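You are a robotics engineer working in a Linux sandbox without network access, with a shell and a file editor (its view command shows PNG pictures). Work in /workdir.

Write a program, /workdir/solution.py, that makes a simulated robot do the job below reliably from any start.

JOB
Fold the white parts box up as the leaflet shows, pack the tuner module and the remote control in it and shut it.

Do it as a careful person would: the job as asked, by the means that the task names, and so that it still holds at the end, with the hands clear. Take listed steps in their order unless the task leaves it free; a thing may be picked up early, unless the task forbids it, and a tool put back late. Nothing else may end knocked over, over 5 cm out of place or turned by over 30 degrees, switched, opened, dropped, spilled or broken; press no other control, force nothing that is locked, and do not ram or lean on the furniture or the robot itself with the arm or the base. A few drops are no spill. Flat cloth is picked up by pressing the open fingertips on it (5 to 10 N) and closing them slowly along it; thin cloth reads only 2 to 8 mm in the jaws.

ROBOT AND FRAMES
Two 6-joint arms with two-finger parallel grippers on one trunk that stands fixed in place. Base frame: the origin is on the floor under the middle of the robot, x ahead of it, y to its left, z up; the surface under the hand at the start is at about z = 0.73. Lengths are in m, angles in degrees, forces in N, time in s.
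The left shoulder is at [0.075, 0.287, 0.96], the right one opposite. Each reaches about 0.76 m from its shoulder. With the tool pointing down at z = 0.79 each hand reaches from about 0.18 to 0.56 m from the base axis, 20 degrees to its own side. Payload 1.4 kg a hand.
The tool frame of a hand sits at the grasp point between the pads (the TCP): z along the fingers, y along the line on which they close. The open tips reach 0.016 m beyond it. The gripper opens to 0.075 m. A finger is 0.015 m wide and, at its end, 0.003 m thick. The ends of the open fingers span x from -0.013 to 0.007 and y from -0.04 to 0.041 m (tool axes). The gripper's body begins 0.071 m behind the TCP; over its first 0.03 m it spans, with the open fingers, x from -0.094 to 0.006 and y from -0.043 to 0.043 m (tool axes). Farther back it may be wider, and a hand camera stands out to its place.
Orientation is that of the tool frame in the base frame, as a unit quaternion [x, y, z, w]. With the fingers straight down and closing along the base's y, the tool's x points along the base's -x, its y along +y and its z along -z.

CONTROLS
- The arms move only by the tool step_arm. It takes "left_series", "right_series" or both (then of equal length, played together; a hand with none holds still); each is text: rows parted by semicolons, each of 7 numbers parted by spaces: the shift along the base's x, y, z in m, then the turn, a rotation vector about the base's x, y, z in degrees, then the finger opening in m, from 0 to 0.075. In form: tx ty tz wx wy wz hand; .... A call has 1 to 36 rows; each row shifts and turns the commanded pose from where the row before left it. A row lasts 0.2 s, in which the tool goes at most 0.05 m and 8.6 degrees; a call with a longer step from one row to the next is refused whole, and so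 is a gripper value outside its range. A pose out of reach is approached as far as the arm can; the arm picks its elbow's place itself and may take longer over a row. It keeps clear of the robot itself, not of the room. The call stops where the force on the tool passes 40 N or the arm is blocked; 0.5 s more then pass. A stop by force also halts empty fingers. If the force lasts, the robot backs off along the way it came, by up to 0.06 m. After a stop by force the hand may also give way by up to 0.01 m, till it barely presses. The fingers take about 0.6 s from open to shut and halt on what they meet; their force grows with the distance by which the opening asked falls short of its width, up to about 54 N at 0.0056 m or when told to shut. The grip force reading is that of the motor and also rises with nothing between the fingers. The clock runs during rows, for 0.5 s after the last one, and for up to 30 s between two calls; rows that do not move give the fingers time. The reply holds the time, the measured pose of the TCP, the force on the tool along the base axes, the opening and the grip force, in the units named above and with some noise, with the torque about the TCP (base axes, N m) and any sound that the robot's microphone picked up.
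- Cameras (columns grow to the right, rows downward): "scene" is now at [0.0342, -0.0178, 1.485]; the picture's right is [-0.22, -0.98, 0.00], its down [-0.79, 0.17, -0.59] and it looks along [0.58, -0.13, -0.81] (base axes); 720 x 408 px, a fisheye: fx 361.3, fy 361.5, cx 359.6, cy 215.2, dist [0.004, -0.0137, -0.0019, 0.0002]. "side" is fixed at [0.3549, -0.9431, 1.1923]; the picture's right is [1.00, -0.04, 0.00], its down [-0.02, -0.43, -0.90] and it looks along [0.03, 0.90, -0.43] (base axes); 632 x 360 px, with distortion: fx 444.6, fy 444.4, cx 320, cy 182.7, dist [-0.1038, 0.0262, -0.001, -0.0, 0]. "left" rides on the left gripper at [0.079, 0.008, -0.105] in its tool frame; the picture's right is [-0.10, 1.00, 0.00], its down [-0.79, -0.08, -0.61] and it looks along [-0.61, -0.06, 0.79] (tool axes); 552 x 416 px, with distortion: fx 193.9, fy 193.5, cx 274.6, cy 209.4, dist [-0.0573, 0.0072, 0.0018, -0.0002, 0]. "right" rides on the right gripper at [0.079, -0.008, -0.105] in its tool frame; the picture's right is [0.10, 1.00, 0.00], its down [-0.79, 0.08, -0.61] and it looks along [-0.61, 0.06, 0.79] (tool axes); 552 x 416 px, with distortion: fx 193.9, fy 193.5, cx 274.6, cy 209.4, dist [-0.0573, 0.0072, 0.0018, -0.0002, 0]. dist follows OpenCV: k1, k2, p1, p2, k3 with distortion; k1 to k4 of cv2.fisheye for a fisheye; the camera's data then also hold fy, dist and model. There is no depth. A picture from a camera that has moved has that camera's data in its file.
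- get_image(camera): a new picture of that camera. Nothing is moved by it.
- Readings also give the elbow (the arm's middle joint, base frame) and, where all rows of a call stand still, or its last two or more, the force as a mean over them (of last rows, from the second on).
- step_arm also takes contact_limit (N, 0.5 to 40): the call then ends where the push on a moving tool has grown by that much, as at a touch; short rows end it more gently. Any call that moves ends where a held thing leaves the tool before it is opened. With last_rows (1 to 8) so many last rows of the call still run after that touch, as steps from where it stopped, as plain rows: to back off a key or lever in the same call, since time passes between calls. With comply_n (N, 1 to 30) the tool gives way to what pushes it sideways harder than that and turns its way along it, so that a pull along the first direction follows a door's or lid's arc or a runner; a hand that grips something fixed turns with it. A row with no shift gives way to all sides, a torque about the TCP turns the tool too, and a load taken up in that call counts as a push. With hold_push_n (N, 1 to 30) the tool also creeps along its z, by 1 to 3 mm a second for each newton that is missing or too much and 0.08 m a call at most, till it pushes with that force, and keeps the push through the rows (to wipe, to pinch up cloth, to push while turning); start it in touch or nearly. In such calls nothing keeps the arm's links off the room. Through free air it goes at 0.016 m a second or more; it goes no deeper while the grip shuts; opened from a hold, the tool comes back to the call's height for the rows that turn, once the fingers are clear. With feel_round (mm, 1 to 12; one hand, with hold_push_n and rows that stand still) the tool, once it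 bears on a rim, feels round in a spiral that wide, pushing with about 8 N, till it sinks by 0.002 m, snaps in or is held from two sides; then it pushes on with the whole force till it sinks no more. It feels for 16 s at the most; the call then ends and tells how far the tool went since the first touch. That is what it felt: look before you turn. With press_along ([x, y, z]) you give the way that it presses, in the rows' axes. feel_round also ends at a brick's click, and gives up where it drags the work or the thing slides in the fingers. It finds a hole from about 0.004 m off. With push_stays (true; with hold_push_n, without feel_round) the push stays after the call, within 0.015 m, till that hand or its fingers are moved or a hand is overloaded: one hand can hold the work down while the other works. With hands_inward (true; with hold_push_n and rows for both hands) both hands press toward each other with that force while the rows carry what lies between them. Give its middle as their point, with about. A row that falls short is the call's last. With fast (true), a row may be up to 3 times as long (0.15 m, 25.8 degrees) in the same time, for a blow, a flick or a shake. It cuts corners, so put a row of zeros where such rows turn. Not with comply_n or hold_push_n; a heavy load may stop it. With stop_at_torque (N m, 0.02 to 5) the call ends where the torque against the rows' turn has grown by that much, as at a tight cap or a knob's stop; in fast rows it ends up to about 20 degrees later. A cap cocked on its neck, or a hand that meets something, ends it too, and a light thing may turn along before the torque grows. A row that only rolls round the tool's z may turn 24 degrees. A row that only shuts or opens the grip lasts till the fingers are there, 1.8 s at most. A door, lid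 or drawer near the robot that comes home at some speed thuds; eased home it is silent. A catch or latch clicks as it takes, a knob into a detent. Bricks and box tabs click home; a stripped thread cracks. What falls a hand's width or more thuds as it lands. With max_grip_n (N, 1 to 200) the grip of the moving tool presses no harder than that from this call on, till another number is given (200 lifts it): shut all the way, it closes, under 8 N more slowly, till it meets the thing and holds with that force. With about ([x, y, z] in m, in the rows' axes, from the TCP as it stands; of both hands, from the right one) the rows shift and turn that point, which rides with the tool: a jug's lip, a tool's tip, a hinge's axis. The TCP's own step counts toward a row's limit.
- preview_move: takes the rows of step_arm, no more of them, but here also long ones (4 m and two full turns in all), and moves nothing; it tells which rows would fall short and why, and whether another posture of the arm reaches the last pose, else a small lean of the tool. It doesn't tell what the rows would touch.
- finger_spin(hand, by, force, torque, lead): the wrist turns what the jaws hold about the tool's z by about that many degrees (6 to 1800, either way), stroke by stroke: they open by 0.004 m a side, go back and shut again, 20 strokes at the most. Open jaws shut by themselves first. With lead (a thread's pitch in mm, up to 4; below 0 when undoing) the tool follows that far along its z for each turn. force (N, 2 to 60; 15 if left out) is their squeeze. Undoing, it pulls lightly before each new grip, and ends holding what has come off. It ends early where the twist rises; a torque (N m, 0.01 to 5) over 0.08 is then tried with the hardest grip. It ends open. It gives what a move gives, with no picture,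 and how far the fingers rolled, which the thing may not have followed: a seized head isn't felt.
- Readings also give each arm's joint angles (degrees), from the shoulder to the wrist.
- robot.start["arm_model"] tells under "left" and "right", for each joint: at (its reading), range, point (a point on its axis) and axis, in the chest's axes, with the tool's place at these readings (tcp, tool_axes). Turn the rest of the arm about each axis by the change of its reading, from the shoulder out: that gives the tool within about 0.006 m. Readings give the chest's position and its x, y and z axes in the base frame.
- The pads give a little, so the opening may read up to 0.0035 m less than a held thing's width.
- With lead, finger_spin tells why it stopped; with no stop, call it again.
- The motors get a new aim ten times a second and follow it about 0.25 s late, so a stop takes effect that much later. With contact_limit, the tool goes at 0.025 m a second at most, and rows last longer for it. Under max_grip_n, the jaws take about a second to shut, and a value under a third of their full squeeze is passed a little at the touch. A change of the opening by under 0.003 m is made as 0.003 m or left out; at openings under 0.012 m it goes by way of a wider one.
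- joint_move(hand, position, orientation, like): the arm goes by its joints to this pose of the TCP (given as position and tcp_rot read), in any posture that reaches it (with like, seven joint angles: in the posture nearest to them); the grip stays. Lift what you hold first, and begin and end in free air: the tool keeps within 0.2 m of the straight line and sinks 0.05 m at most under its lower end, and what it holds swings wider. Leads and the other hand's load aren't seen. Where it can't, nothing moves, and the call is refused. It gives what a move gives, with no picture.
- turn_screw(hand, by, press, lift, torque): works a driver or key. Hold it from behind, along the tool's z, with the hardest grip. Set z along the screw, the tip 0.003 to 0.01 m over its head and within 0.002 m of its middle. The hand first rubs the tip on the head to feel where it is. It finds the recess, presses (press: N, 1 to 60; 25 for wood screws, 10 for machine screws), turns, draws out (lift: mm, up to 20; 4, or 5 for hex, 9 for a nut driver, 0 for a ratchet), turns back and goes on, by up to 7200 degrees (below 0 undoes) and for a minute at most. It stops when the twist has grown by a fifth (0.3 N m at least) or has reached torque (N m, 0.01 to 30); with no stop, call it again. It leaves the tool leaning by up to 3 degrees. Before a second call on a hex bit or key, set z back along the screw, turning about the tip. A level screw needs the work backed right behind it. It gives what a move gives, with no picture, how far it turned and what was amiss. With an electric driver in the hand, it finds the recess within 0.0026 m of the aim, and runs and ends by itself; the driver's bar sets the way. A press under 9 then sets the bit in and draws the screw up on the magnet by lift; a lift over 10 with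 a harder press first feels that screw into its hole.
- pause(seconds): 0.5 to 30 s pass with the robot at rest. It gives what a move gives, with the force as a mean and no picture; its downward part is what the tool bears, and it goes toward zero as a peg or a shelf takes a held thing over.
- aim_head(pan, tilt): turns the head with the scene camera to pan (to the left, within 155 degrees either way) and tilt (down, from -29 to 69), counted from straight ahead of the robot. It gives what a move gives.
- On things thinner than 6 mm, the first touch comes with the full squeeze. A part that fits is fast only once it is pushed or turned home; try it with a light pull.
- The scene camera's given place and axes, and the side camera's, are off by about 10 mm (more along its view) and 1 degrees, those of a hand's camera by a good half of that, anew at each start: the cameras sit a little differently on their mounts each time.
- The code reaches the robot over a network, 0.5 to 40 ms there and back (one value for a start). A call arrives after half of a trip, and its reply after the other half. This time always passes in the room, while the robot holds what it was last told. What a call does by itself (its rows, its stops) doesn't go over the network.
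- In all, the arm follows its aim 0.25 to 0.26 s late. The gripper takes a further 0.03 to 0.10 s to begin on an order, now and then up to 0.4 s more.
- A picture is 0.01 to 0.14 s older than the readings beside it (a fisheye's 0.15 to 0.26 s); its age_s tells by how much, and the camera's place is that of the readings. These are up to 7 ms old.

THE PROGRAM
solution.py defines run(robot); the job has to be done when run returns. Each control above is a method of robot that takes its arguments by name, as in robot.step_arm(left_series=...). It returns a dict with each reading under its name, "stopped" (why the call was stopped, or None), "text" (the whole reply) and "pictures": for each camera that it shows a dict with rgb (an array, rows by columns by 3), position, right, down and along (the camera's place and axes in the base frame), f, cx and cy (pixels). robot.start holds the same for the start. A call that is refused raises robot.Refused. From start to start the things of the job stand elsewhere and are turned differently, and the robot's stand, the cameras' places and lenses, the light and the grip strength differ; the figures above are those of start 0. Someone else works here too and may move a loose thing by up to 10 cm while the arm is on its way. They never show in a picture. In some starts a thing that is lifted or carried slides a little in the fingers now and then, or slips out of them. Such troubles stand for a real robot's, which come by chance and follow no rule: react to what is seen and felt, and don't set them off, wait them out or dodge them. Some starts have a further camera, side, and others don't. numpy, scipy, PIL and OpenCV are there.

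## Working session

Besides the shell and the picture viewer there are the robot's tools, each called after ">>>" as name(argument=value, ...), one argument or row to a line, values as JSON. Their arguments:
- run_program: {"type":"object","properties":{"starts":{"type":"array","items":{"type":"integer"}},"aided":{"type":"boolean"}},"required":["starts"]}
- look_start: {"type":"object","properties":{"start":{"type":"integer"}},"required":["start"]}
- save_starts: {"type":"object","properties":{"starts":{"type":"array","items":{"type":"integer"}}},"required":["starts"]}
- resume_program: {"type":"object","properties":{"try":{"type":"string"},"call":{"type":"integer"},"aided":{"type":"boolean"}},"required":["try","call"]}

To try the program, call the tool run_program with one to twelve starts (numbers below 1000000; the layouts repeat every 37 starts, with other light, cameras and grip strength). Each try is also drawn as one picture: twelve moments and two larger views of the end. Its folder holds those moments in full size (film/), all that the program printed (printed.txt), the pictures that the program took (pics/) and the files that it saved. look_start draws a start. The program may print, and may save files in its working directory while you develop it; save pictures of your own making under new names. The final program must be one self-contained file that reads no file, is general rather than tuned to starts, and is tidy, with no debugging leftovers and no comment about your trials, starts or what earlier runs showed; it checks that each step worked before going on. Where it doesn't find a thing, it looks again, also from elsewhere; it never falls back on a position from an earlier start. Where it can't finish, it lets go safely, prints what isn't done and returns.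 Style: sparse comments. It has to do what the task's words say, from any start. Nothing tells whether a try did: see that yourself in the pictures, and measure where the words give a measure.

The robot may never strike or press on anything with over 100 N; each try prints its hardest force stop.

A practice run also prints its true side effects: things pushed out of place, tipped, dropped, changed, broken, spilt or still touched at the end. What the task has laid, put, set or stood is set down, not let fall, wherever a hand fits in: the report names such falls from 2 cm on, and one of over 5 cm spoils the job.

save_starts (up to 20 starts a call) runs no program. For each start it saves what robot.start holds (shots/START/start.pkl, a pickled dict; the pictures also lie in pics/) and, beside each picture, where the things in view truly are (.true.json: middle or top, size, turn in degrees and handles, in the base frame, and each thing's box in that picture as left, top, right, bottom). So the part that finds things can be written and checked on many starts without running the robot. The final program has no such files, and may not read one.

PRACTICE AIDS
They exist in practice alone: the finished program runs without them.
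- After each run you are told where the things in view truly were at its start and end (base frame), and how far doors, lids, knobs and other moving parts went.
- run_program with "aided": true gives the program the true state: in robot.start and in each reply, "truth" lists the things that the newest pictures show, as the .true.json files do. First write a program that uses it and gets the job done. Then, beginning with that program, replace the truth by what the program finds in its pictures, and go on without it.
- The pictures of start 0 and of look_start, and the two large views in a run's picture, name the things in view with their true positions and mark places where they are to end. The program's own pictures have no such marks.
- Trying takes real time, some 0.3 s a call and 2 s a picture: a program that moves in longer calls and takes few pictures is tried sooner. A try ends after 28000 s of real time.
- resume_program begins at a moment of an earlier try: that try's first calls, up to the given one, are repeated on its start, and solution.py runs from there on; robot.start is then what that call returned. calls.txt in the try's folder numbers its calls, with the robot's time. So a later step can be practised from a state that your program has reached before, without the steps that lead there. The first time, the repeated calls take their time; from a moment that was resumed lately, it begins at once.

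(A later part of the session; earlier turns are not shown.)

```bash
cd /workdir; cat src/f_fold.py src/g_walls.py
```

```text
# ---------------------------------------------------------------- folding with one hand

class Edge:
    """A panel with a free edge: its crease's middle, the way out from there, its width, places to take it."""

    def __init__(self, middle, out, width, places):
        self.middle, self.out, self.width, self.places = vec(*middle, 0), out, width, places
        self.along = np.cross(Z, out)


EDGES = {'top': Edge((0, -129.6), -Y, 63.4, (0, -15, 15)), 'flap': Edge((0, 262.6), Y, 49.6, (0, -40, 40)),
         'right side': Edge((96.5, 0), X, 58.2, (0, -45, 45)), 'left side': Edge((-96.5, 0), -X, 58.2, (0, -45, 45)),
         'right wing': Edge((92, 213), X, 50.1, (0, -10, 10)), 'left wing': Edge((-92, 213), -X, 50.1, (0, -10, 10))}
BENDS = {'side': (55, 90), 'wing': (55, 90), 'top': (10, 17), 'flap': (42, 55)}
LEAN = 45.0
KEPT = 0.49, 0.6
CREEP = 0.025


def pinching(box, edge, key, inset, lean=-2.5, opening=OPEN, push=0.0, torque=0.0, height=CARD, squeeze=0.0):
    """One fingertip on the parent panel, so far inside the crease, with the hand leaning inward."""
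    place, side, pitch = key
    along = box.way(*edge.along)
    camera = azimuth(along * side)
    R = rot(-along * lean) @ attitude(camera, camera, pitch)
    tip = TIP + (6 * np.sign(pitch), -np.sign(R[:, 1] @ box.way(*edge.out)) * opening / 2, 0)
    spot = box.point(*(edge.middle + edge.along * place - edge.out * inset + Z * height))
    return Way(spot, R, tip, opening - squeeze, -Z * push, -along * torque)


def plan_fold(rig, box, name):
    edge, card, options = EDGES[name], box.standing(family(name)), []
    states = [(12, -2.5, OPEN, 22, -500), (12, 25, 60, 19, 250), (15, LEAN, 60, 19, 250), (25, LEAN, 20, 19, 250)]
    for hand, *key in itertools.product(HANDS, edge.places, (1, -1), (-25, -12, 0, 12, 25)):
        ways = [pinching(box, edge, key, *state) for state in states[:2 if name == 'top' else 4]]
        options.append(Option(rig, hand, key, ways, card, abs(key[2]) / 33 + abs(key[0]) / 66, ways[1:]))
    return best(options)


def angle_of(box, name):
    return box.angles[name] + box.angles['inner'] * (name == 'top') + box.angles['back'] * (name == 'lid')


def expect_fold(rig, name, angle, sigma):
    if name == 'top':
        rig.belief.expect('top', angle / 2, 3)
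        rig.belief.expect('inner', angle / 2, sigma)
    else:
        rig.belief.expect(name, angle, sigma)
    rig.belief.doubt(SLOTS['box'], (4, 4, 1.5))


def inset_for(edge, angle):
    return min(69 - edge.width * cos(angle) - CARD * sin(angle), 0.85 * edge.width)


def dwell(angle, top, aim):
    """How long to hold a crease at the top angle for it to creep to its aim, rather too briefly."""
    left = angle + 4 if angle > 0.42 * top else max(min(top * KEPT[1], top - 25), angle)
    return float(np.clip((aim - left) / ((top - left) * CREEP), 0, 2 if top < aim + 10 else 12))


def pinch(rig, hand, name, key, aim, most):
    """Pins the parent panel with one finger and bends the panel up with the other."""
    box, edge = rig.box, EDGES[name]
    angle, width = angle_of(box, name), edge.width
    inset = inset_for(edge, angle)

    def way(*state, **more):
        return pinching(box, edge, key, inset, *state, **more)

    def opening(lean, angle):
        if angle < 90 + lean:
            return inset * cos(lean) + width * cos(angle - lean) + 1.5
        return (inset * sin(angle) + CARD) / sin(angle - lean)

    def carried(lean):
        """The panel's angle while its edge sticks to the outer pad."""
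        return lean + np.degrees(np.arcsin(min((width * sin(angle) + inset * sin(lean)) / width, 1))) - 0.001

    first, torque = (-2.5, -500) if angle < 8 else (0, 0)
    slides = carried(most) > most + 50
    if slides:
        top = min(aim / KEPT[1], 90 + most + np.degrees(np.arcsin(inset * cos(most) / width)), 165)
        end = opening(most, top)
    else:
        top, end = carried(most), opening(most, carried(most)) - 4
    wait = dwell(angle, top, aim) if most < LEAN else 0
    bite = 7 if angle < 8 else 5
    rows = [way(first, height=z) for z in (5, 3, 2)]
    rows += [way(first, OPEN, 22 * t, torque * t) for t in np.linspace(0.2, 1, 5)]
    rig.play({hand: rows}, max_grip_n=16 if angle < 25 else 13)
    rows = [way(first, opening(0, carried(0)), 22, torque, squeeze=bite)] * 2
    for lean in np.linspace(first, most, int((most - first) / 7) + 2)[1:]:
        span = max(opening(lean, carried(lean)), end)
        rows.append(way(lean, span, 20, 250, squeeze=min(bite + 2, span - end + 5 * (not slides))))
    if slides:
        rows += [way(most, g, 20, 250, squeeze=min(bite, g - end)) for g in np.linspace(span, end, 8)[1:]]
    rows += [rows[-1]] * (1 + int(wait * 5))
    back = [(most, end + 10, 16), (most, end + 22, 13), (most - 7, end + 35, 11), (most - 14, end + 48, 9), (most - 21, OPEN, 7)]
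    rows += [way(lean, min(g, OPEN), push) for lean, g, push in back]
    rows += through(rows[-1], way(12, OPEN, 3), way(5, height=6))
    if rig.attempt({hand: rows})[0]:
        here = rig.arms[hand].way.at(rows[0].tip * (1, rig.arms[hand].width / rows[0].opening, 1))
        rig.play({hand: [here.but(opening=g, tip=here.tip * (1, g / here.opening, 1)) for g in np.linspace(here.opening + 10, OPEN, 4)]})
    rig.go(hand, way(height=14), way(height=70), way(height=75).moved(box.way(*edge.out) * -40 * (top > 110)), max_grip_n=200)
    note(rig, hand, 'pinch from %.0f inset %.0f top %.0f end %.0f wait %.1f' % (angle, inset, top, end, wait))  #D
    expect_fold(rig, name, min(max(min(top - 17, top * KEPT[0]), angle) + wait * (top - angle) * CREEP, aim), 12)


def fold(rig, name, worker):
    """Bends a panel, pinch by pinch, till it stays at its least angle."""
    edge, hand, key, (least, aim) = EDGES[name], worker.hand, worker.key, BENDS[name.split()[-1]]

    def hover(height):
        return pinching(rig.box, edge, key, inset_for(edge, angle_of(rig.box, name)), height=height)
    rig.park(other(hand))
    rig.approach(hand, hover(75))
    angles = [-9, -9, -9]
    while True:
        angles.append(angle_of(rig.box, name))
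        if angles[-1] >= least:
            return
        if angles[-1] < angles[-4] + 2:
            raise Trouble(f'the {name} bends no further')
        rig.go(hand, hover(70), hover(14))
        rig.look(hand, name if name != 'top' else None)
        rig.go(hand, hover(8))
        pinch(rig, hand, name, key, aim, LEAN if aim > 30 else 28)
        rig.look(hand)


# ---------------------------------------------------------------- folding with two hands

STIFF = 0.014
HOLDS = {'side': [(-55, y) for y in (0, -50, 50)] + [(x, y) for y in (-100, 100, -160, 160) for x in (-50, 0)],
         'wing': [(x, y) for y in (240, 195, 150, 100) for x in (-60, 0)]}
CREASING = {'side': (149, 13), 'wing': (166, 0)}


def pressing(box, name, key, angle, off=0.0, load=0.0, weight=0.0):
    """Shut fingers against a panel at this angle: on its edge while it is low, then on its outer face."""
    edge, (place, camera, lean, pitch) = EDGES[name], key
    out, along = box.way(*edge.out), box.way(*edge.along)
    R = rot(along * lean) @ rot(out * pitch) @ attitude(azimuth(-out) + camera)
    up, inward = out * cos(angle) + Z * sin(angle), Z * cos(angle) - out * sin(angle)
    rim = box.point(*(edge.middle + edge.along * place + Z * CARD / 2)) + up * edge.width - inward * (CARD / 2 + off)
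    shank = max(angle, 90 - lean)
    spot = rim - (out * cos(shank) + Z * sin(shank)) * 11
    tip = TIP + np.clip(3 * (R.T @ (inward if angle > 90 else -out)), -1, 1) * (6, 3, 0)
    spring = STIFF * np.ptp(PANELS[name][3] @ edge.along[:2]) * (12 + 0.47 * angle) / (edge.width - 11)
    return Way(spot, R, tip, 0.0, inward * load * spring - (Z + out * 0.15) * weight)


def plan_press(rig, box, name):
    edge, card, workers, kind = EDGES[name], box.standing(family(name)), [], name.split()[-1]
    top, weight = CREASING[kind]
    for hand, *key in itertools.product(HANDS, edge.places, range(-135, 181, 45), (-10, 5), (0, -25, 25)):
        ways = [pressing(box, name, key, *state) for state in ((55, 12), (110, 0, 1), (top, 0, 1, weight))]
        cost = (key[2] < 0) * (0.4 + (key[1] == 0)) + abs(key[3]) / 60 + abs(key[0]) / 300 + 0.4 * (abs(key[1]) > 90)
        workers.append(Option(rig, hand, key, ways, card, cost))
    swept = np.concatenate([box.folded({name: angle}).standing() for angle in (90, 130, top)])
    return with_holder(rig, box, workers, [(x * (edge.out[0] or 1), y, CARD) for x, y in HOLDS[kind]], swept)


def press_over(rig, name, worker, holder):
    """Pushes a panel over and holds it down till its crease has set, while the other hand holds the box."""
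    hand, key, (top, weight) = worker.hand, worker.key, CREASING[name.split()[-1]]

    def way(*state):
        return pressing(rig.box, name, key, *state)
    rig.park(hand)
    hold(rig, holder)
    rig.approach(hand, way(rig.box.angles[name], 14).moved(Z * 45))
    angle = rig.box.angles[name]
    rows = through(rig.arms[hand].way, way(angle, 14).moved(Z * 12), way(angle, 12), way(angle))
    rows += [way(a, 0, min((a - angle) / 30, 1)) for a in np.linspace(angle, top - 9, 11)[1:]]
    rig.play({hand: rows + line(rows[-1], way(top, 0, 1, weight), 5)})
    rig.call('pause', seconds=7)
    note(rig, hand, 'pressed')  #D
    rows = line(rig.arms[hand].way, way(top - 12, 0, 0.8), 5)
    rows += [way(a, 0, 0.8 * max(a - 100, 0) / (top - 112)) for a in np.linspace(top - 12, 75, 9)[1:]]
    rig.play({hand: rows + through(rows[-1], way(75, 5).moved(Z * 45))})
    note(rig, hand, 'up')  #D
    rig.belief.expect(name, 0.595 * top, 8)
    for child in family(name)[1:]:
        rig.belief.expect(child, -7, 10)
    rig.look(hand)
    rig.park(hand)
    release(rig, holder.hand)
    rig.belief.expect(name, rig.box.angles[name], 5)
    rig.look(holder.hand)


# The least angle at which an ear has to stay, and how far it is bent for that.
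EARS = {'front': (78, 150), 'back': (88, 167)}
EAR_GRIPS = [(-1, 30, 12, 0), (-1, 41, 3, 0), (-1, 41, 12, 0), (1, 30, 3, 0), (1, 30, 12, 0), (1, -12, 12, 0),
             *itertools.product([1], (0, 15), (3, 12), (0, -20, 20))]


def corner(ear):
    return (1 if 'right' in ear else -1), (1 if 'back' in ear else -1)


def sweeping(box, ear, key, angle, slack=14.0, height=24.0, out=0.0, push=0.0):
    """One finger against an ear at this angle, the other outside the ear's side wall."""
    (s, t), (side, pitch, lean, twist) = corner(ear), key
    R = rot(box.way(0, s) * lean) @ attitude(azimuth(box.way(0, -t * side)) + twist, azimuth(box.way(0, t)), pitch)
    opening, normal = 6 + slack + 42 * sin(angle), vec(s * cos(angle), t * sin(angle), 0)
    tip = TIP + (6 * side, -np.sign(R[:, 1] @ box.way(s, 0)) * (opening / 2 + 3 * (angle < 90)), 0)
    spot = vec(s * (98 + out - 42 * sin(angle)), t * (68.3 + 42 * cos(angle)), height) + normal * CARD / 2
    return Way(box.point(*spot), R, tip, opening, box.way(*-normal * push))


def cracking(box, ear, key, angle, height=14.0, out=0.0, push=0.0):
    """The outer pad against the ear. Pushed any higher, the side wall tips in and the ear jams on the floor."""
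    (s, t), way = corner(ear), sweeping(box, ear, key, angle, 0, height, out, push)
    tip = TIP + (6 * key[0], np.sign(way.R[:, 1] @ box.way(s, 0)) * 22.5, 0)
    return way.moved(box.way(0, t * 6 * cos(angle))).but(opening=45.0, tip=tip)


def righting(box, ear, key, out, height, push=0.0):
    """The outer finger against the ear's side wall."""
    (s, t), R = corner(ear), sweeping(box, ear, key, 90).R
    tip = TIP + (6 * key[0], np.sign(R[:, 1] @ box.way(s, 0)) * 20, 0)
    return Way(box.point(s * (98 + out), t * min(30, 36 - key[1] * 0.4), height), R, tip, 40.0, box.way(-s * push, 0))


def plan_ear(rig, box, ear):
    card, workers = box.standing(family(PANELS[ear][0])), []
    for hand, key in itertools.product(HANDS, EAR_GRIPS):
        side, pitch, lean, twist = key
        ways = [cracking(box, ear, key, min(box.angles[ear], 0), out=20), cracking(box, ear, key, 60),
                sweeping(box, ear, key, 90, push=2), sweeping(box, ear, key, 160, 0)]
        ways += [righting(box, ear, key, -1, 42, 3.5)] * ('back' in ear)
        cost = abs(pitch - (8 if side > 0 else 35)) / 60 + 0.4 * (side < 0) + abs(lean - 6) / 50 + abs(twist) / 50
        workers.append(Option(rig, hand, key, ways, card, cost))
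    return with_holder(rig, box, workers, [(0, -corner(ear)[1] * y, CARD) for y in (50, 100, 150)], box.standing())


def right_wall(rig, hand, ear, key):
    """Pushes a side wall in till its ears stand on the floor. The crease's friction keeps it there."""
    way = functools.partial(righting, rig.box, ear, key)
    rig.go(hand, way(22, 85), way(22, 60), way(20, 42), way(10, 42, 1), way(3, 42, 2), way(0, 42, 3), way(-1, 42, 3.5))
    note(rig, hand, 'nudged')  #D
    rig.go(hand, way(0, 42, 1.5), way(3, 42), way(14, 42), way(14, 85))
    note(rig, hand, 'left')  #D
    rig.belief.expect(PANELS[ear][0], 89, 3)


def fold_ear(rig, ear, worker, holder):
    """Sweeps an ear round and squeezes it against its side wall, while the other hand holds the box."""
    hand, key, wall, (least, top) = worker.hand, worker.key, PANELS[ear][0], EARS[ear.split()[1]]

    def way(*state, **more):
        return sweeping(rig.box, ear, key, *state, **more)

    def astride(angle, *state):
        return cracking(rig.box, ear, key, angle, *state)

    def push(rows):
        rig.play({hand: rows})
        if norm(rig.arms[hand].here().p - rows[-1].p) > 22:
            raise Trouble(f'the {ear} jammed')
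    rig.park(hand)
    hold(rig, holder)
    rig.approach(hand, astride(0, 85, -25))
    for k in range(4):
        angle = rig.box.angles[ear]
        if k and angle >= least:
            break
        if angle < 30:
            above = astride(angle, 85, 20)
            rows = line(rig.arms[hand].way, above) + line(above, astride(angle, 8, 20), 5) + [astride(angle, 7, 10)]
            push(rows + [astride(a, 7 + max(a, 0) / 5, 0, 2) for a in np.linspace(angle, 70, 9)])
            note(rig, hand, 'cracked')  #D
            rig.go(hand, astride(45, 20), astride(35, 24, 8), astride(35, 85, 8))
        out, start = 24 * np.tan(np.radians(key[2])), np.clip(angle - 35, 0, 45)
        rows = line(rig.arms[hand].way, way(start, 0, 85, 10)) + line(way(start, 0, 85, 10), way(start, 0, 14, 10), 5)
        push(rows + [way(a, min(a / 6, 8), 12 + a / 10, push=2) for a in np.linspace(start, 110, 9)])
        note(rig, hand, 'swept')  #D
        rows = [way(110 + (top - 110) * t, 8 * min(1.2 - 1.2 * t, 1), out=out * t, push=2 * (1 - t)) for t in np.linspace(1 / 6, 1, 6)]
        rig.play({hand: rows + [rows[-1]] * 2})
        note(rig, hand, 'top')  #D
        rig.call('pause', seconds=8)
        rows = [way(a, 3 + (top - a) / 10, out=out) for a in np.linspace(top, 60, 9)]
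        above = way(55, 16, 85, out)
        rig.play({hand: rows + through(rows[-1], above, above.moved(rig.box.way(corner(ear)[0] * -35, 0)))})
        note(rig, hand, 'up')  #D
        rig.belief.expect(ear, 0.58 * top, 12)
        rig.belief.expect(wall, 83, 5)
        rig.look(hand)
    if min(rig.box.angles[name] for name in family(wall)) > 60:
        right_wall(rig, hand, ear, key)
    rig.park(hand)
    release(rig, holder.hand)


def nudging(box, panel, key, y, lean, opening=0.0, push=0.0, ahead=0.0, facing=1):
    """The leading fingertip on a panel's outer face, at this y of the flat blank, the hand leaning outward."""
    (place, side, pitch), k, inward = key, NAMES.index(panel), box.way(0, facing)
    camera = azimuth(box.way(side, 0))
    R = rot(np.cross(inward, Z) * lean) @ attitude(camera, camera, pitch)
    tip = TIP + (6 * np.sign(pitch), np.sign(R[:, 1] @ inward) * (opening / 2 + 1.5), 0)
    return Way(box.on(k, vec(place, y, 0)), R, tip, opening, box.R[k, :, 2] * push + inward * ahead)


NUDGES = list(itertools.product((0, -20, 20), (1, -1), (-25, -12, 0, 12, 25)))


def rolling(box, key, front, roll, reach, *state):
    return nudging(box.folded({'front': front, 'top': roll / 2, 'inner': roll / 2}), 'inner', key, -136.4 - reach, *state)


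def plan_roll(rig, box):
    states = [(0, 12, 70, 40), (15, 27, 46, 40, 0, 3), (90, 40, 42, 22, 70, 3), (90, 100, 38, 18, 62, 4, 1),
              (90, 180, 42, 0, 10, 0, 4)]
    card = box.standing(family('front') + ['right front ear', 'left front ear'])
    swept = np.concatenate([box.folded({'front': 90, 'top': a, 'inner': a}).standing() for a in (20, 45)])
    workers = [Option(rig, hand, key, [rolling(box, key, *state) for state in states], card, abs(key[0]) / 100 + abs(key[2]) / 60)
               for hand in HANDS for key in NUDGES]
    return with_holder(rig, box, workers, [(x, y, CARD) for y in (35, 20, 50) for x in (0, -40, 40)], swept)


def between(*states, count):
    """States that run evenly from each of these to the next."""
    return [state for a, b in zip(states, states[1:]) for state in np.linspace(a, b, count + 1)[1:]]


def rock_home(rig, hand, astride):
    """The tabs jam on the floor under a plain squeeze. Rocking the grip walks them to their slots."""
    def rocked(lean):
        return astride.but(R=rot(rig.box.way(lean, 0)) @ astride.R, opening=0.0, force=-Z * 4)
    rig.heard = ''
    rig.play({hand: [rocked(0)] * 4}, max_grip_n=25)
    for k in range(12 if rig.arms[hand].width > 5 else 0):
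        lean = 9 if rig.arms[hand].width > 15 else 7
        rig.go(hand, rocked(lean), rocked(-lean), rocked(0), max_grip_n=25 if k < 7 else 40)
        note(rig, hand, 'rocked')  #D
        if 'click' in rig.heard:
            break
    rig.go(hand, rocked(-6), rocked(0))
    free = astride.but(opening=30.0)
    rig.play({hand: [free] * 3 + line(free, free.moved(Z * 70), 4)}, max_grip_n=200)
    note(rig, hand, 'open')  #D
    return 'click' in rig.heard


def roll_front(rig, worker, holder):
    """Raises the front wall, rolls its top over the ears and squeezes the inner wall home."""
    hand, key = worker.hand, worker.key

    def way(*state):
        return rolling(rig.box, key, *state)

    def entry():
        box = rig.box
        spot = way(box.angles['front'], angle_of(box, 'top'), 56, 40).moved(box.way(0, -14, -12))
        return spot.moved(Z * max(TABLE + 6 - spot.p[2], 0))
    rig.park(hand)
    hold(rig, holder)
    rig.approach(hand, entry().moved(rig.box.way(0, -15, 60)))
    rig.go(hand, entry().moved(rig.box.way(0, -8, 10)), entry())
    note(rig, hand, 'entry')  #D
    front, roll = rig.box.angles['front'], angle_of(rig.box, 'top')
    states = [(front, roll, 52, 40, 0, 0, 0), (max(front, 15), roll + 15, 48, 40, 0, 2, 0),
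              (max(front, 45), roll + 22, 47, 35, 0, 2, 0), (max(front, 70), roll + 24, 46, 28, 35, 2, 0),
              (88, roll + 26, 46, 22, 70, 2.3, 0), (88, max(75, roll + 30), 44, 20, 72, 4, -1),
              (89, max(100, roll + 35), 44, 18, 66, 4.5, 0), (90, 122, 45, 12, 51, 4.5, 2), (90, 141, 44, 7, 38, 3, 3),
              (90, 153, 43, 3, 29, 1.5, 3), (90, 166, 41, 0, 18, 0, 2)]
    rig.go(hand, entry().moved(rig.box.way(0, 14)))
    rig.play({hand: [way(*state) for state in between(*states, count=5)]})
    note(rig, hand, 'rolled')  #D
    if not rock_home(rig, hand, way(90, 180, 42, 0, 10).at(TIP)):
        rig.belief.expect('front', 55, 20)
        expect_fold(rig, 'top', 100, 20)
        raise Trouble('the tabs of the front wall did not click home')
    for name, angle in (('front', 90), ('top', 82), ('inner', 98), ('right side', 89), ('left side', 89),
                        ('right front ear', 90), ('left front ear', 90)):
        rig.belief.expect(name, angle, 1)
    rig.park(hand)
    release(rig, holder.hand)
```

```bash
cd /workdir; cat src/b_box.py src/c_see.py
```

```text
# ---------------------------------------------------------------- the box

CARD = 3.0


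def cut_blank():
    """For each panel: its parent, a point on its crease, the crease's axis and its outline when flat."""
    panels = {}

    def add(name, parent, pivot, axis, corners):
        c = np.array(corners, float)
        if np.sum(c[:, 0] * np.roll(c[:, 1], -1) - c[:, 1] * np.roll(c[:, 0], -1)) < 0:
            c = c[::-1]
        panels[name] = (parent, vec(*pivot, CARD / 2), axis, c)

    def both(half):
        return half + [(-x, y) for x, y in half[::-1]]

    add('base', None, (0, 0), X, both([(96.5, -71.5), (96.5, 71.5)]))
    add('front', 'base', (0, -71.5), -X, both([(96.5, -129.6), (96.5, -71.5)]))
    add('top', 'front', (0, -129.6), -X, both([(94, -136.4), (94, -129.6)]))
    add('inner', 'top', (0, -136.4), -X,
        both([(37, -193), (37, -195.7), (68, -195.7), (68, -193), (91.1, -193), (94, -136.4)]))
    add('back', 'base', (0, 71.5), X, both([(96.5, 71.5), (96.5, 129.7)]))
    add('lid', 'back', (0, 129.7), X, both([(92, 129.7), (92, 262.6)]))
    add('flap', 'lid', (0, 262.6), X, both([(87.6, 262.6), (75.6, 312.2)]))
    ear = np.array([(99.2, 68.3), (152.8, 68.3), (152.8, 108), (142.6, 128.4), (99.2, 128.4)])
    wing = np.array([(92, 134.3), (106, 140.1), (116.4, 148.8), (130, 167.2), (142.1, 190.9), (142.1, 236.4),
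                     (92, 256.4)])
    side = np.array([(96.5, -68.3), (154.7, -68.3), (154.7, 68.3), (96.5, 68.3)])
    for s, tag in ((1, 'right '), (-1, 'left ')):
        add(tag + 'side', 'base', (s * 96.5, 0), -Y * s, side * (s, 1))
        add(tag + 'front ear', tag + 'side', (s * 126, -68.3), -X, ear * (s, -1))
        add(tag + 'back ear', tag + 'side', (s * 126, 68.3), X, ear * (s, 1))
        add(tag + 'wing', 'lid', (s * 92, 213), -Y * s, wing * (s, 1))
    return panels


PANELS = cut_blank()
NAMES = list(PANELS)


def family(name):
    """A panel and all that hang on it."""
    found = [name]
    for child, (parent, *_) in PANELS.items():
        if parent in found:
            found.append(child)
    return found


def within(corners, points):
    (x0, y0), (x1, y1) = corners.T[:, :, None], np.roll(corners, -1, 0).T[:, :, None]
    x, y = points[:, 0], points[:, 1]
    return (((y0 > y) != (y1 > y)) & (x < x0 + (x1 - x0) * (y - y0) / (y1 - y0 + 1e-9))).sum(0) % 2 == 1


def sample_blank():
    rim, fill = [], []
    grid = np.array(list(itertools.product(range(-160, 161, 10), range(-200, 320, 10))), float)
    for k, (*_, corners) in enumerate(PANELS.values()):
        fill += [(*p, CARD / 2, k) for p in grid[within(corners, grid)]]
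        for a, b in zip(corners, np.roll(corners, -1, 0)):
            count = round(norm(b - a) / 6)
            out = np.cross((*(b - a), 0), Z) / norm(b - a)
            rim += [(*(a + (b - a) * (i + 0.5) / count), CARD / 2, *out, k) for i in range(count)]
    rim = np.array(rim)
    cut = ~np.any([within(panel[3], rim[:, :3] + rim[:, 3:6]) for panel in PANELS.values()], 0)
    fill = np.r_[fill, rim[:, [0, 1, 2, 6]]]
    return rim[:, :3], rim[:, 3:6], rim[:, 6].astype(int), cut, fill[:, :3], fill[:, 3].astype(int)


RIM, RIM_OUT, RIM_PANEL, RIM_CUT, FILL, FILL_PANEL = sample_blank()
HANGS = np.array([[child in family(name) for name in NAMES[1:]] for child in NAMES])


class Shape:
    """The box at some place in the base frame, with its creases at some angles."""

    def __init__(self, x, y, yaw, angles):
        self.origin, self.yaw, self.axes, self.angles = vec(x, y, TABLE), yaw, rot(Z * yaw), dict(angles)
        R, t = [self.axes], [self.origin]
        for name in NAMES[1:]:
            parent, pivot, axis, _ = PANELS[name]
            k, turn = NAMES.index(parent), rot(axis * angles.get(name, 0.0))
            R.append(R[k] @ turn)
            t.append(R[k] @ (pivot - turn @ pivot) + t[k])
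        self.R, self.t = np.array(R), np.array(t)

    def folded(self, angles):
        return Shape(*self.origin[:2], self.yaw, {**self.angles, **angles})

    def point(self, x, y, z=0.0):
        return self.origin + self.axes @ (x, y, z)

    def way(self, x, y, z=0.0):
        return self.axes @ (x, y, z)

    def on(self, panel, points):
        return np.einsum('...ij,...j->...i', self.R[panel], points) + self.t[panel]

    def cloud(self, without=()):
        keep = ~np.isin(FILL_PANEL, [NAMES.index(name) for name in without])
        return self.on(FILL_PANEL[keep], FILL[keep])

    def standing(self, without=()):
        points = self.cloud(without)
        return points[points[:, 2] > TABLE + 6]

    def shadow(self, without=()):
        """What stands and all below it, for a hand that comes from above."""
        points = np.concatenate([self.standing(without) - Z * drop for drop in range(0, 240, 30)])
        return points[points[:, 2] > TABLE + 6]

    def hits(self, eye, rays):
        """For each panel and ray, how far the ray goes to meet it."""
        far = np.full((len(NAMES), len(rays)), np.inf)
        for k, name in enumerate(NAMES):
            e, d = (eye - self.t[k]) @ self.R[k], rays @ self.R[k]
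            t = (CARD / 2 - e[2]) / (d[:, 2] + 1e-12)
            hit = (t > 0) & within(PANELS[name][3], e + d * t[:, None])
            far[k, hit] = t[hit]
        return far


# ---------------------------------------------------------------- seeing

class Camera:
    def __init__(self, picture):
        self.rgb = np.asarray(picture['rgb'])
        self.develop()
        self.p = vec(*picture['position']) * 1000
        self.R = self.square([picture[k] for k in ('right', 'down', 'along')])
        self.f, self.centre = vec(picture['f'], picture.get('fy', picture['f'])), vec(picture['cx'], picture['cy'])
        self.k = vec(*picture.get('dist', [0] * 5))
        self.fisheye = picture.get('model') == 'fisheye'

    def develop(self):
        self.red, green, self.blue = cv2.split(cv2.GaussianBlur(self.rgb.astype(np.float32), (0, 0), 0.7))
        self.grey = (self.red + green + self.blue) / 3
        self.light = np.log(self.grey + 8)
        self.warmth = (self.red - self.blue) / (self.red + self.blue + 10)

    @staticmethod
    def square(axes):
        u, _, v = np.linalg.svd(np.array(axes, float).T)
        return u @ v

    def placed(self, p, R):
        cam = copy.copy(self)
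        cam.p, cam.R = p, R
        return cam

    def shifted(self, x):
        return self.placed(self.p + self.R @ x[:3], self.R @ rot(x[3:]))

    def project(self, points):
        x, y, z = np.moveaxis((points - self.p) @ self.R, -1, 0)
        k = self.k
        if self.fisheye:
            r = np.hypot(x, y) + 1e-9
            t = np.arctan2(r, z)
            scale = t * np.polyval([*k[3::-1], 1], t * t) / r
            u, v = x * scale, y * scale
        else:
            z = np.maximum(z, 0.1)
            x, y = x / z, y / z
            r = np.minimum(x * x + y * y, 5.0)
            scale = 1 + r * (k[0] + r * (k[1] + r * k[4]))
            u = x * scale + 2 * k[2] * x * y + k[3] * (r + 2 * x * x)
            v = y * scale + k[2] * (r + 2 * y * y) + 2 * k[3] * x * y
        return np.stack([u, v], -1) * self.f + self.centre

    def sees(self, points, border=4):
        size = np.array(self.rgb.shape[1::-1])
        view, at = points - self.p, self.project(points)
        ahead = view @ self.R[:, 2] > 0.35 * norm(view, axis=-1)
        return ahead & (at > border).all(-1) & (at < size - 1 - border).all(-1)

    def across(self, points, along):
        """Where edges lie in the picture, the normals there, and their pixels per mm."""
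        at = self.project(points)
        t = self.project(points + along) - at
        size = norm(t, axis=-1) + 1e-9
        return at, t[:, ::-1] * (-1, 1) / size[:, None], size


def sample(image, at):
    return map_coordinates(image, [at[..., 1], at[..., 0]], order=1, mode='nearest')


def peak(slopes, scores, steps):
    i = np.clip(scores.argmax(1), 1, slopes.shape[1] - 2)
    rows = np.arange(len(i))
    a, b, c = slopes[rows, i - 1], slopes[rows, i], slopes[rows, i + 1]
    return scores[rows, i], steps[i] + 0.5 * np.clip(0.5 * (a - c) / np.minimum(a - 2 * b + c, -1e-6), -1, 1)


def hidden(eye, rays, far, balls):
    centres, found = balls[:, :3] - eye, np.zeros(len(rays), bool)
    grazing = np.sqrt(np.maximum(dot(centres, centres) - balls[:, 3] ** 2, 0))
    for i in range(0, len(rays), 4000):
        along = rays[i:i + 4000] @ centres.T
        found[i:i + 4000] = ((along > grazing) & (along < far[i:i + 4000, None])).any(1)
    return found


def fit_mount(picture, hand):
    """The pose of a hand's camera in its tool frame, from the edges of the open fingers."""
    s = 1 if hand == 'left' else -1
    axes = [(-0.0975 * s, 0.9952, 0), (-0.787, -0.077 * s, -0.6121), (-0.6092, -0.0598 * s, 0.7908)]
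    first = Camera(picture).placed(vec(79.4, s * 7.8, -104.9), Camera.square(axes))
    corners = np.array([(7.14, 18.78, -42), (6.15, 7.48, -12.32), (6.15, 2.74, 14.46), (6.15, 0, 14.46),
                        (-6.12, 0, 14.46), (-34.49, 0.78, -20)]) + Y * OPEN / 2
    spread = (np.linspace(0.1, 0.9, 12), np.linspace(0.15, 0.85, 10), [0.5] * 3, (0.35, 0.5, 0.65),
              np.linspace(0.1, 0.9, 12))
    edges = [((a + (b - a) * t) * (1, side, 1), side * (b - a) * (1, side, 1) / 100)
             for side in (1, -1) for a, b, ts in zip(corners, corners[1:], spread) for t in ts]
    points, along = map(np.array, zip(*edges))
    grey = first.grey
    soft = np.log(cv2.GaussianBlur(grey, (0, 0), 1.2) + 5)
    normals = first.across(points, along)[1]
    lateral = np.arange(-18, 18.1, 1.5)
    shifts = np.array(list(itertools.product(lateral, lateral, np.arange(-27, 27.1, 3))))
    at = first.project(points - (shifts @ first.R.T)[:, None])
    scores = np.clip(sample(soft, at + 2.5 * normals) - sample(soft, at - 2.5 * normals), -0.3, 0.6).mean(1)
    x, sigma = np.r_[shifts[scores.argmax()], ZERO], np.repeat((6, 0.55), 3)
    for reach in (3, 2, 2):
        at, normals, _ = first.shifted(x).across(points, along)
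        steps = np.arange(-reach - 1, reach + 1.01, 0.5)
        profile = sample(grey, at[:, None] + normals[:, None] * steps[:, None])
        slopes = profile[:, 2:] - profile[:, :-2]
        strength, offset = peak(slopes, slopes, steps[1:-1])
        seen, ok = at + normals * offset[:, None], strength > 6

        def misfit(x):
            return np.r_[dot(first.shifted(x).project(points) - seen, normals)[ok], x / sigma * 0.5]
        x = least_squares(misfit, x, loss='cauchy', f_scale=0.5, x_scale=sigma).x
    cam = first.shifted(x)
    return cam.p, cam.R


class Outline:
    """The edges of the white faces that a camera should see: against brown, or faintly against other faces."""

    def __init__(self, cam, shape, balls, table, skip=()):
        points, face = shape.on(RIM_PANEL, RIM), shape.R[RIM_PANEL, :, 2]
        out = np.einsum('nij,nj->ni', shape.R[RIM_PANEL], RIM_OUT)
        face = face * np.sign(dot(cam.p - points, face))[:, None]
        points = points + face * CARD / 2
        far = norm(points - cam.p, axis=1)
        rays = (points - cam.p) / far[:, None]
        along = np.cross(face, out)
        beside = np.cross(rays, along)
        beside *= (np.sign(dot(beside, out)) / (norm(beside, axis=1) + 1e-9))[:, None]
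        pixel = far / cam.f[0]
        i = np.flatnonzero(cam.sees(points) & (-dot(rays, face) * 40 > 4 * pixel) & (abs(dot(rays, along)) < 0.95))
        i = i[~hidden(cam.p, rays[i], far[i], balls) & ~np.isin(RIM_PANEL[i], [NAMES.index(name) for name in skip])]
        probes = rays[i] + beside[i] * vec(-2.5, 1, 4)[:, None, None] / cam.f[0]
        hits = shape.hits(cam.p, probes.reshape(-1, 3)).reshape(len(NAMES), 3, -1)
        hits[RIM_PANEL[i], :, np.arange(len(i))] = np.inf
        inside, close, outside = hits.min(0)
        ground = points[i, 0] + rays[i, 0] * (points[i, 2] - TABLE) / np.maximum(-rays[i, 2], 1e-6)
        free, shaded = np.isinf(close) & np.isinf(outside), (face[i, 2] < 0.3) & (dot(face, shape.R[RIM_PANEL, :, 2])[i] < 0)
        brown = free & (rays[i, 2] < -0.15) & (ground > table[0]) & (ground < table[1]) & (face[i, 2] > -0.3)
        brown |= RIM_CUT[i] & (-dot(rays[i], out[i]) * CARD > 2.2 * pixel[i])
        faint = RIM_CUT[i] & np.isfinite(outside) & (abs(dot(shape.R[hits[:, 2].argmin(0), :, 2], face[i])) < 0.8)
        faint |= free & (points[i, 2] > TABLE + 8)
        brown &= ~(shaded & (points[i, 2] < TABLE + 8))
        keep = (np.minimum(inside, close) > far[i] - 3) & (brown | faint)
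        i, self.brown = i[keep], brown[keep]
        self.points, self.panel, self.pixel = points[i], RIM_PANEL[i], pixel[i]
        self.at, normals, size = cam.across(self.points, along[i])
        self.normals = normals * np.sign(dot(normals, cam.project(self.points + beside[i]) - self.at))[:, None]
        self.weight = np.minimum(size * 6 / 5, 1) * np.where(self.brown, 1, 0.6)

    def contrast(self, cam, at, reach):
        """From -0.5 to 1, how much the picture looks like these edges at these places."""
        step = self.normals * np.reshape(reach, (-1, 1))
        warmer = (sample(cam.warmth, at + step) - sample(cam.warmth, at - step)) / 0.15
        inner, middle, outer = (sample(cam.light, at + step * t) for t in (-1, 0.3, 1))
        change = np.maximum(abs(outer - inner), np.minimum(inner, outer) - middle) / 0.15
        return np.clip(np.where(self.brown, warmer, change), -0.5, 1)

    def measure(self, cam, reach):
        """How far out from each place the edge lies in the picture, and whether it was found."""
        steps = np.arange(-reach - 3, reach + 3.01, 0.5)
        at = self.at[:, None] + self.normals[:, None] * steps[:, None]
        red, blue, warmth, light = (sample(image, at) for image in (cam.red, cam.blue, cam.warmth, cam.light))
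        browner = np.maximum(blue[:, :-2] - blue[:, 2:], 0.8 * (red[:, 2:] - red[:, :-2]))[:, 5:-5]
        slopes = np.where(self.brown[:, None], browner, 120 * abs(light[:, :-2] - light[:, 2:])[:, 5:-5])
        fits = np.where(self.brown[:, None], warmth[:, 9:-3] - warmth[:, 1:-11] > 0.05, reach <= 5)
        strength, offset = peak(slopes, slopes * fits, steps[6:-6])
        return offset + 0.28 * self.brown, (strength > 4) & (abs(offset) < reach)


SLOTS = {'left': slice(0, 6), 'right': slice(6, 12), 'scene': slice(12, 18), 'box': slice(18, 21)}
CREASES = slice(21, None)
DRIFT = vec(0.2, 0.2, 0.25, 0.45, 0.35, 0.35)
# Ways to fit a picture: how far the box may have moved, the grids to search, the reaches of the edge search.
NEAR = ((0, (), (8, 5, 3, 2)), (4, ((15, 4, 3),), (5, 3, 2)), (8, (), (30, 20, 12, 6, 3, 2)),
        (16, ((40, 8, 6), (8, 3, 2)), (14, 8, 5, 3, 2)))
FAR = (*NEAR[:2], NEAR[3], (60, ((120, 30, 12), (18, 8, 5), (6, 3, 2)), (8, 5, 3, 2)))
ANYWHERE = [(100, ((span, 180, step), (24, 12, 6), (8, 3, 2)), (8, 5, 3, 2)) for span, step in ((165, 15), (220, 11))]


class Belief:
    """A Kalman filter over the errors of the joint readings and of the scene camera, the box's place
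    and the angles of its creases."""

    def __init__(self, mounts):
        self.mounts, self.table = mounts, (180.0, 570.0)
        sigma = np.r_[[1, 1.5, 2, 2.5, 2, 2] * 2, 8, 8, 15, 1, 1, 1, 100, 100, 90, [0.3] * (len(NAMES) - 1)]
        self.x, self.P = np.zeros(len(sigma)), np.diag(sigma ** 2)
        self.x[SLOTS['box']] = 420, 60, 180

    def shape(self, x=None):
        x = self.x if x is None else x
        return Shape(*x[SLOTS['box']], dict(zip(NAMES[1:], x[CREASES])))

    def doubt(self, slot, sigma):
        i = np.arange(len(self.x))[slot]
        self.P[i, i] += np.square(sigma)

    def expect(self, name, angle, sigma):
        i = CREASES.start + NAMES.index(name) - 1
        self.P[i], self.P[:, i] = 0, 0
        self.x[i], self.P[i, i] = angle, sigma ** 2

    def camera(self, name, cam, q, x=None):
        error = (self.x if x is None else x)[SLOTS[name]]
        if name == 'scene':
            return cam.shifted(error)
        (p, R), (place, turn) = forward(name, q + error), self.mounts[name]
        return cam.placed(p + R @ place, R @ turn)

    def search(self, cam, balls, skip, x, span, turn, step):
        """The best place of the box on a grid about its supposed one."""
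        shape = self.shape(x)
        edge = Outline(cam, shape, balls, self.table, skip)
        line = np.arange(-(span // step), span // step + 1) * step
        shifts = np.array(list(itertools.product(line, line, [0])))
        normals, best = edge.normals, (-np.inf, None)
        for yaw in np.arange(-(turn // (step * 0.4)), turn // (step * 0.4) + 1) * step * 0.4:
            points = (edge.points - shape.origin) @ rot(Z * yaw).T + shape.origin
            if turn > 20:
                edge.normals = normals @ rot(Z * yaw)[:2, :2]
            reach = np.clip(0.9 * step / edge.pixel, 2, 12)
            scores = edge.contrast(cam, cam.project(points + shifts[:, None]), reach) @ edge.weight
            scores = scores / (edge.weight.sum() + 1) - 0.03 * (norm(shifts, axis=1) / span) ** 2
            if scores.max() > best[0]:
                best = scores.max(), (*shifts[scores.argmax(), :2], yaw)
        x[SLOTS['box']] += best[1]

    def scan(self, cam, balls, x, loose):
        """The best angles of some creases, which may be far from the expected ones, and how well they fit.
        A lone panel's edge can look alike at two angles, so its second best is given too."""
        for i in list(loose) * min(len(loose), 2):
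            mean, sigma = self.x[i], self.P[i, i] ** 0.5
            angles, scores = np.arange(-90 * ('ear' in loose[i]), min(mean + 3 * sigma, 130), 2.5), []
            for x[i] in angles:
                edge = Outline(cam, self.shape(x), balls, self.table)
                reach = np.clip(1.6 / edge.pixel, 1.5, 3)
                scores.append((edge.contrast(cam, edge.at, reach) - 0.4) @ edge.weight)
            rating = scores - np.minimum(0.5 * ((angles - mean) / sigma) ** 2, 4)
            k = rating.argmax()
            x[i] = angles[k]
        rival, apart = x.copy(), np.where(abs(angles - x[i]) > 15, rating, -np.inf)
        rival[i] = angles[apart.argmax()]
        return scores[k], [x, rival][:1 + (len(loose) == 1 and 'ear' not in loose[i] and apart.max() > rating[k] - 12)]

    def slopes(self, name, cam, q, x, edge):
        shape = self.shape(x)
        pull = np.stack([dot(cam.project(edge.points + d * 0.1) - edge.at, edge.normals) for d in (X, Y, Z)], 1) * 10

        def turning(centres, axes):
            return np.radians(dot(np.cross(axes, edge.points[:, None] - centres), pull[:, None]))
        J = np.zeros((len(pull), len(x)))
        J[:, SLOTS['box']] = np.c_[pull[:, :2], turning(shape.origin[None], Z[None])]
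        pivots, axes = (np.array([PANELS[n][k] for n in NAMES[1:]]) for k in (1, 2))
        panels = np.arange(1, len(NAMES))
        J[:, CREASES] = turning(shape.on(panels, pivots), np.einsum('nij,nj->ni', shape.R[1:], axes)) * HANGS[edge.panel]
        if name == 'scene':
            J[:, SLOTS[name]] = -np.c_[pull @ cam.R, turning(cam.p[None], cam.R.T)]
        else:
            J[:, SLOTS[name]] = -turning(*chain(name, q + x[SLOTS[name]])[:2])
        return J

    def refine(self, name, raw, q, balls, skip, x, reaches, moved):
        prior = self.P.copy()
        prior[SLOTS['box'], SLOTS['box']] += np.diag(vec(moved, moved, moved / 3) ** 2)
        prior = np.linalg.inv(prior)
        for reach in reaches:
            cam = self.camera(name, raw, q, x)
            edge = Outline(cam, self.shape(x), balls, self.table, skip)
            offset, found = edge.measure(cam, reach)
            J, dx = self.slopes(name, cam, q, x, edge), np.zeros(len(x))
            for _ in range(5):
                misfit = offset - J @ dx
                w = found * edge.weight / (1 + (misfit / max(0.6, reach / 4)) ** 2) / 1.5 ** 2
                information = prior + J.T * w @ J
                dx = np.linalg.solve(information, J.T @ (w * offset) + prior @ (self.x - x))
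            x = x + dx
        good = edge.weight[found & (abs(misfit) < 1.2)].sum()
        return good / (edge.weight.sum() + 15), x, np.linalg.inv(information), moved

    def update(self, name, raw, q, balls, efforts=NEAR, least=0.45):
        """Takes in a picture, unless too small a share of the box's edges is found in it."""
        if name in HANDS:
            self.doubt(SLOTS[name], DRIFT)
        self.doubt(CREASES, np.where(self.x[CREASES] > 5, 0.7, 0.05))
        loose = {i: panel for i, panel in enumerate(NAMES[1:], CREASES.start) if self.P[i, i] > 6.5 ** 2}
        skip, tries, before = [child for panel in loose.values() for child in family(panel)], [], self.x.copy()
        for moved, grids, reaches in efforts:
            x = self.x.copy()
            for grid in grids:
                self.search(self.camera(name, raw, q), balls, skip, x, *grid)
            tries.append(self.refine(name, raw, q, balls, skip, x, reaches, moved))
            if tries[-1][0] > 0.7:
                break
        self.share, x, P, moved = max(tries, key=lambda t: t[0] - 0.01 * t[3] ** 0.5)
        if loose:
            starts = [x, np.where(np.isin(range(len(x)), list(loose)), 0, x)]
            starts = starts[:1 + (sum(self.P[i, i] > 20 ** 2 for i in loose) > 1)]
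            tries = []
            for x in max((self.scan(self.camera(name, raw, q, x), balls, x, loose) for x in starts), key=lambda f: f[0])[1]:
                self.x[list(loose)] = x[list(loose)]
                tries.append(self.refine(name, raw, q, balls, (), x, (4, 3, 2), moved))
            self.share, x, P, _ = tries[-1] if tries[-1][0] > tries[0][0] + 0.05 else tries[0]
        self.x, self.P = (x, P) if self.share > least else (before, self.P)
        return self.share > least

    def touch(self, hand, q, tip, height):
        """Takes in that a fingertip rests on something of known height."""
        self.doubt(SLOTS[hand], 2 * DRIFT)
        q, slope = q + self.x[SLOTS[hand]], np.zeros(len(self.x))
        slope[SLOTS[hand]] = np.radians(jacobian(hand, q, tip)[2])
        (p, R), gain = forward(hand, q), self.P @ slope / (slope @ self.P @ slope + 1)
        self.x, self.P = self.x + gain * (height - (p + R @ tip)[2]), self.P - np.outer(gain, slope @ self.P)
```

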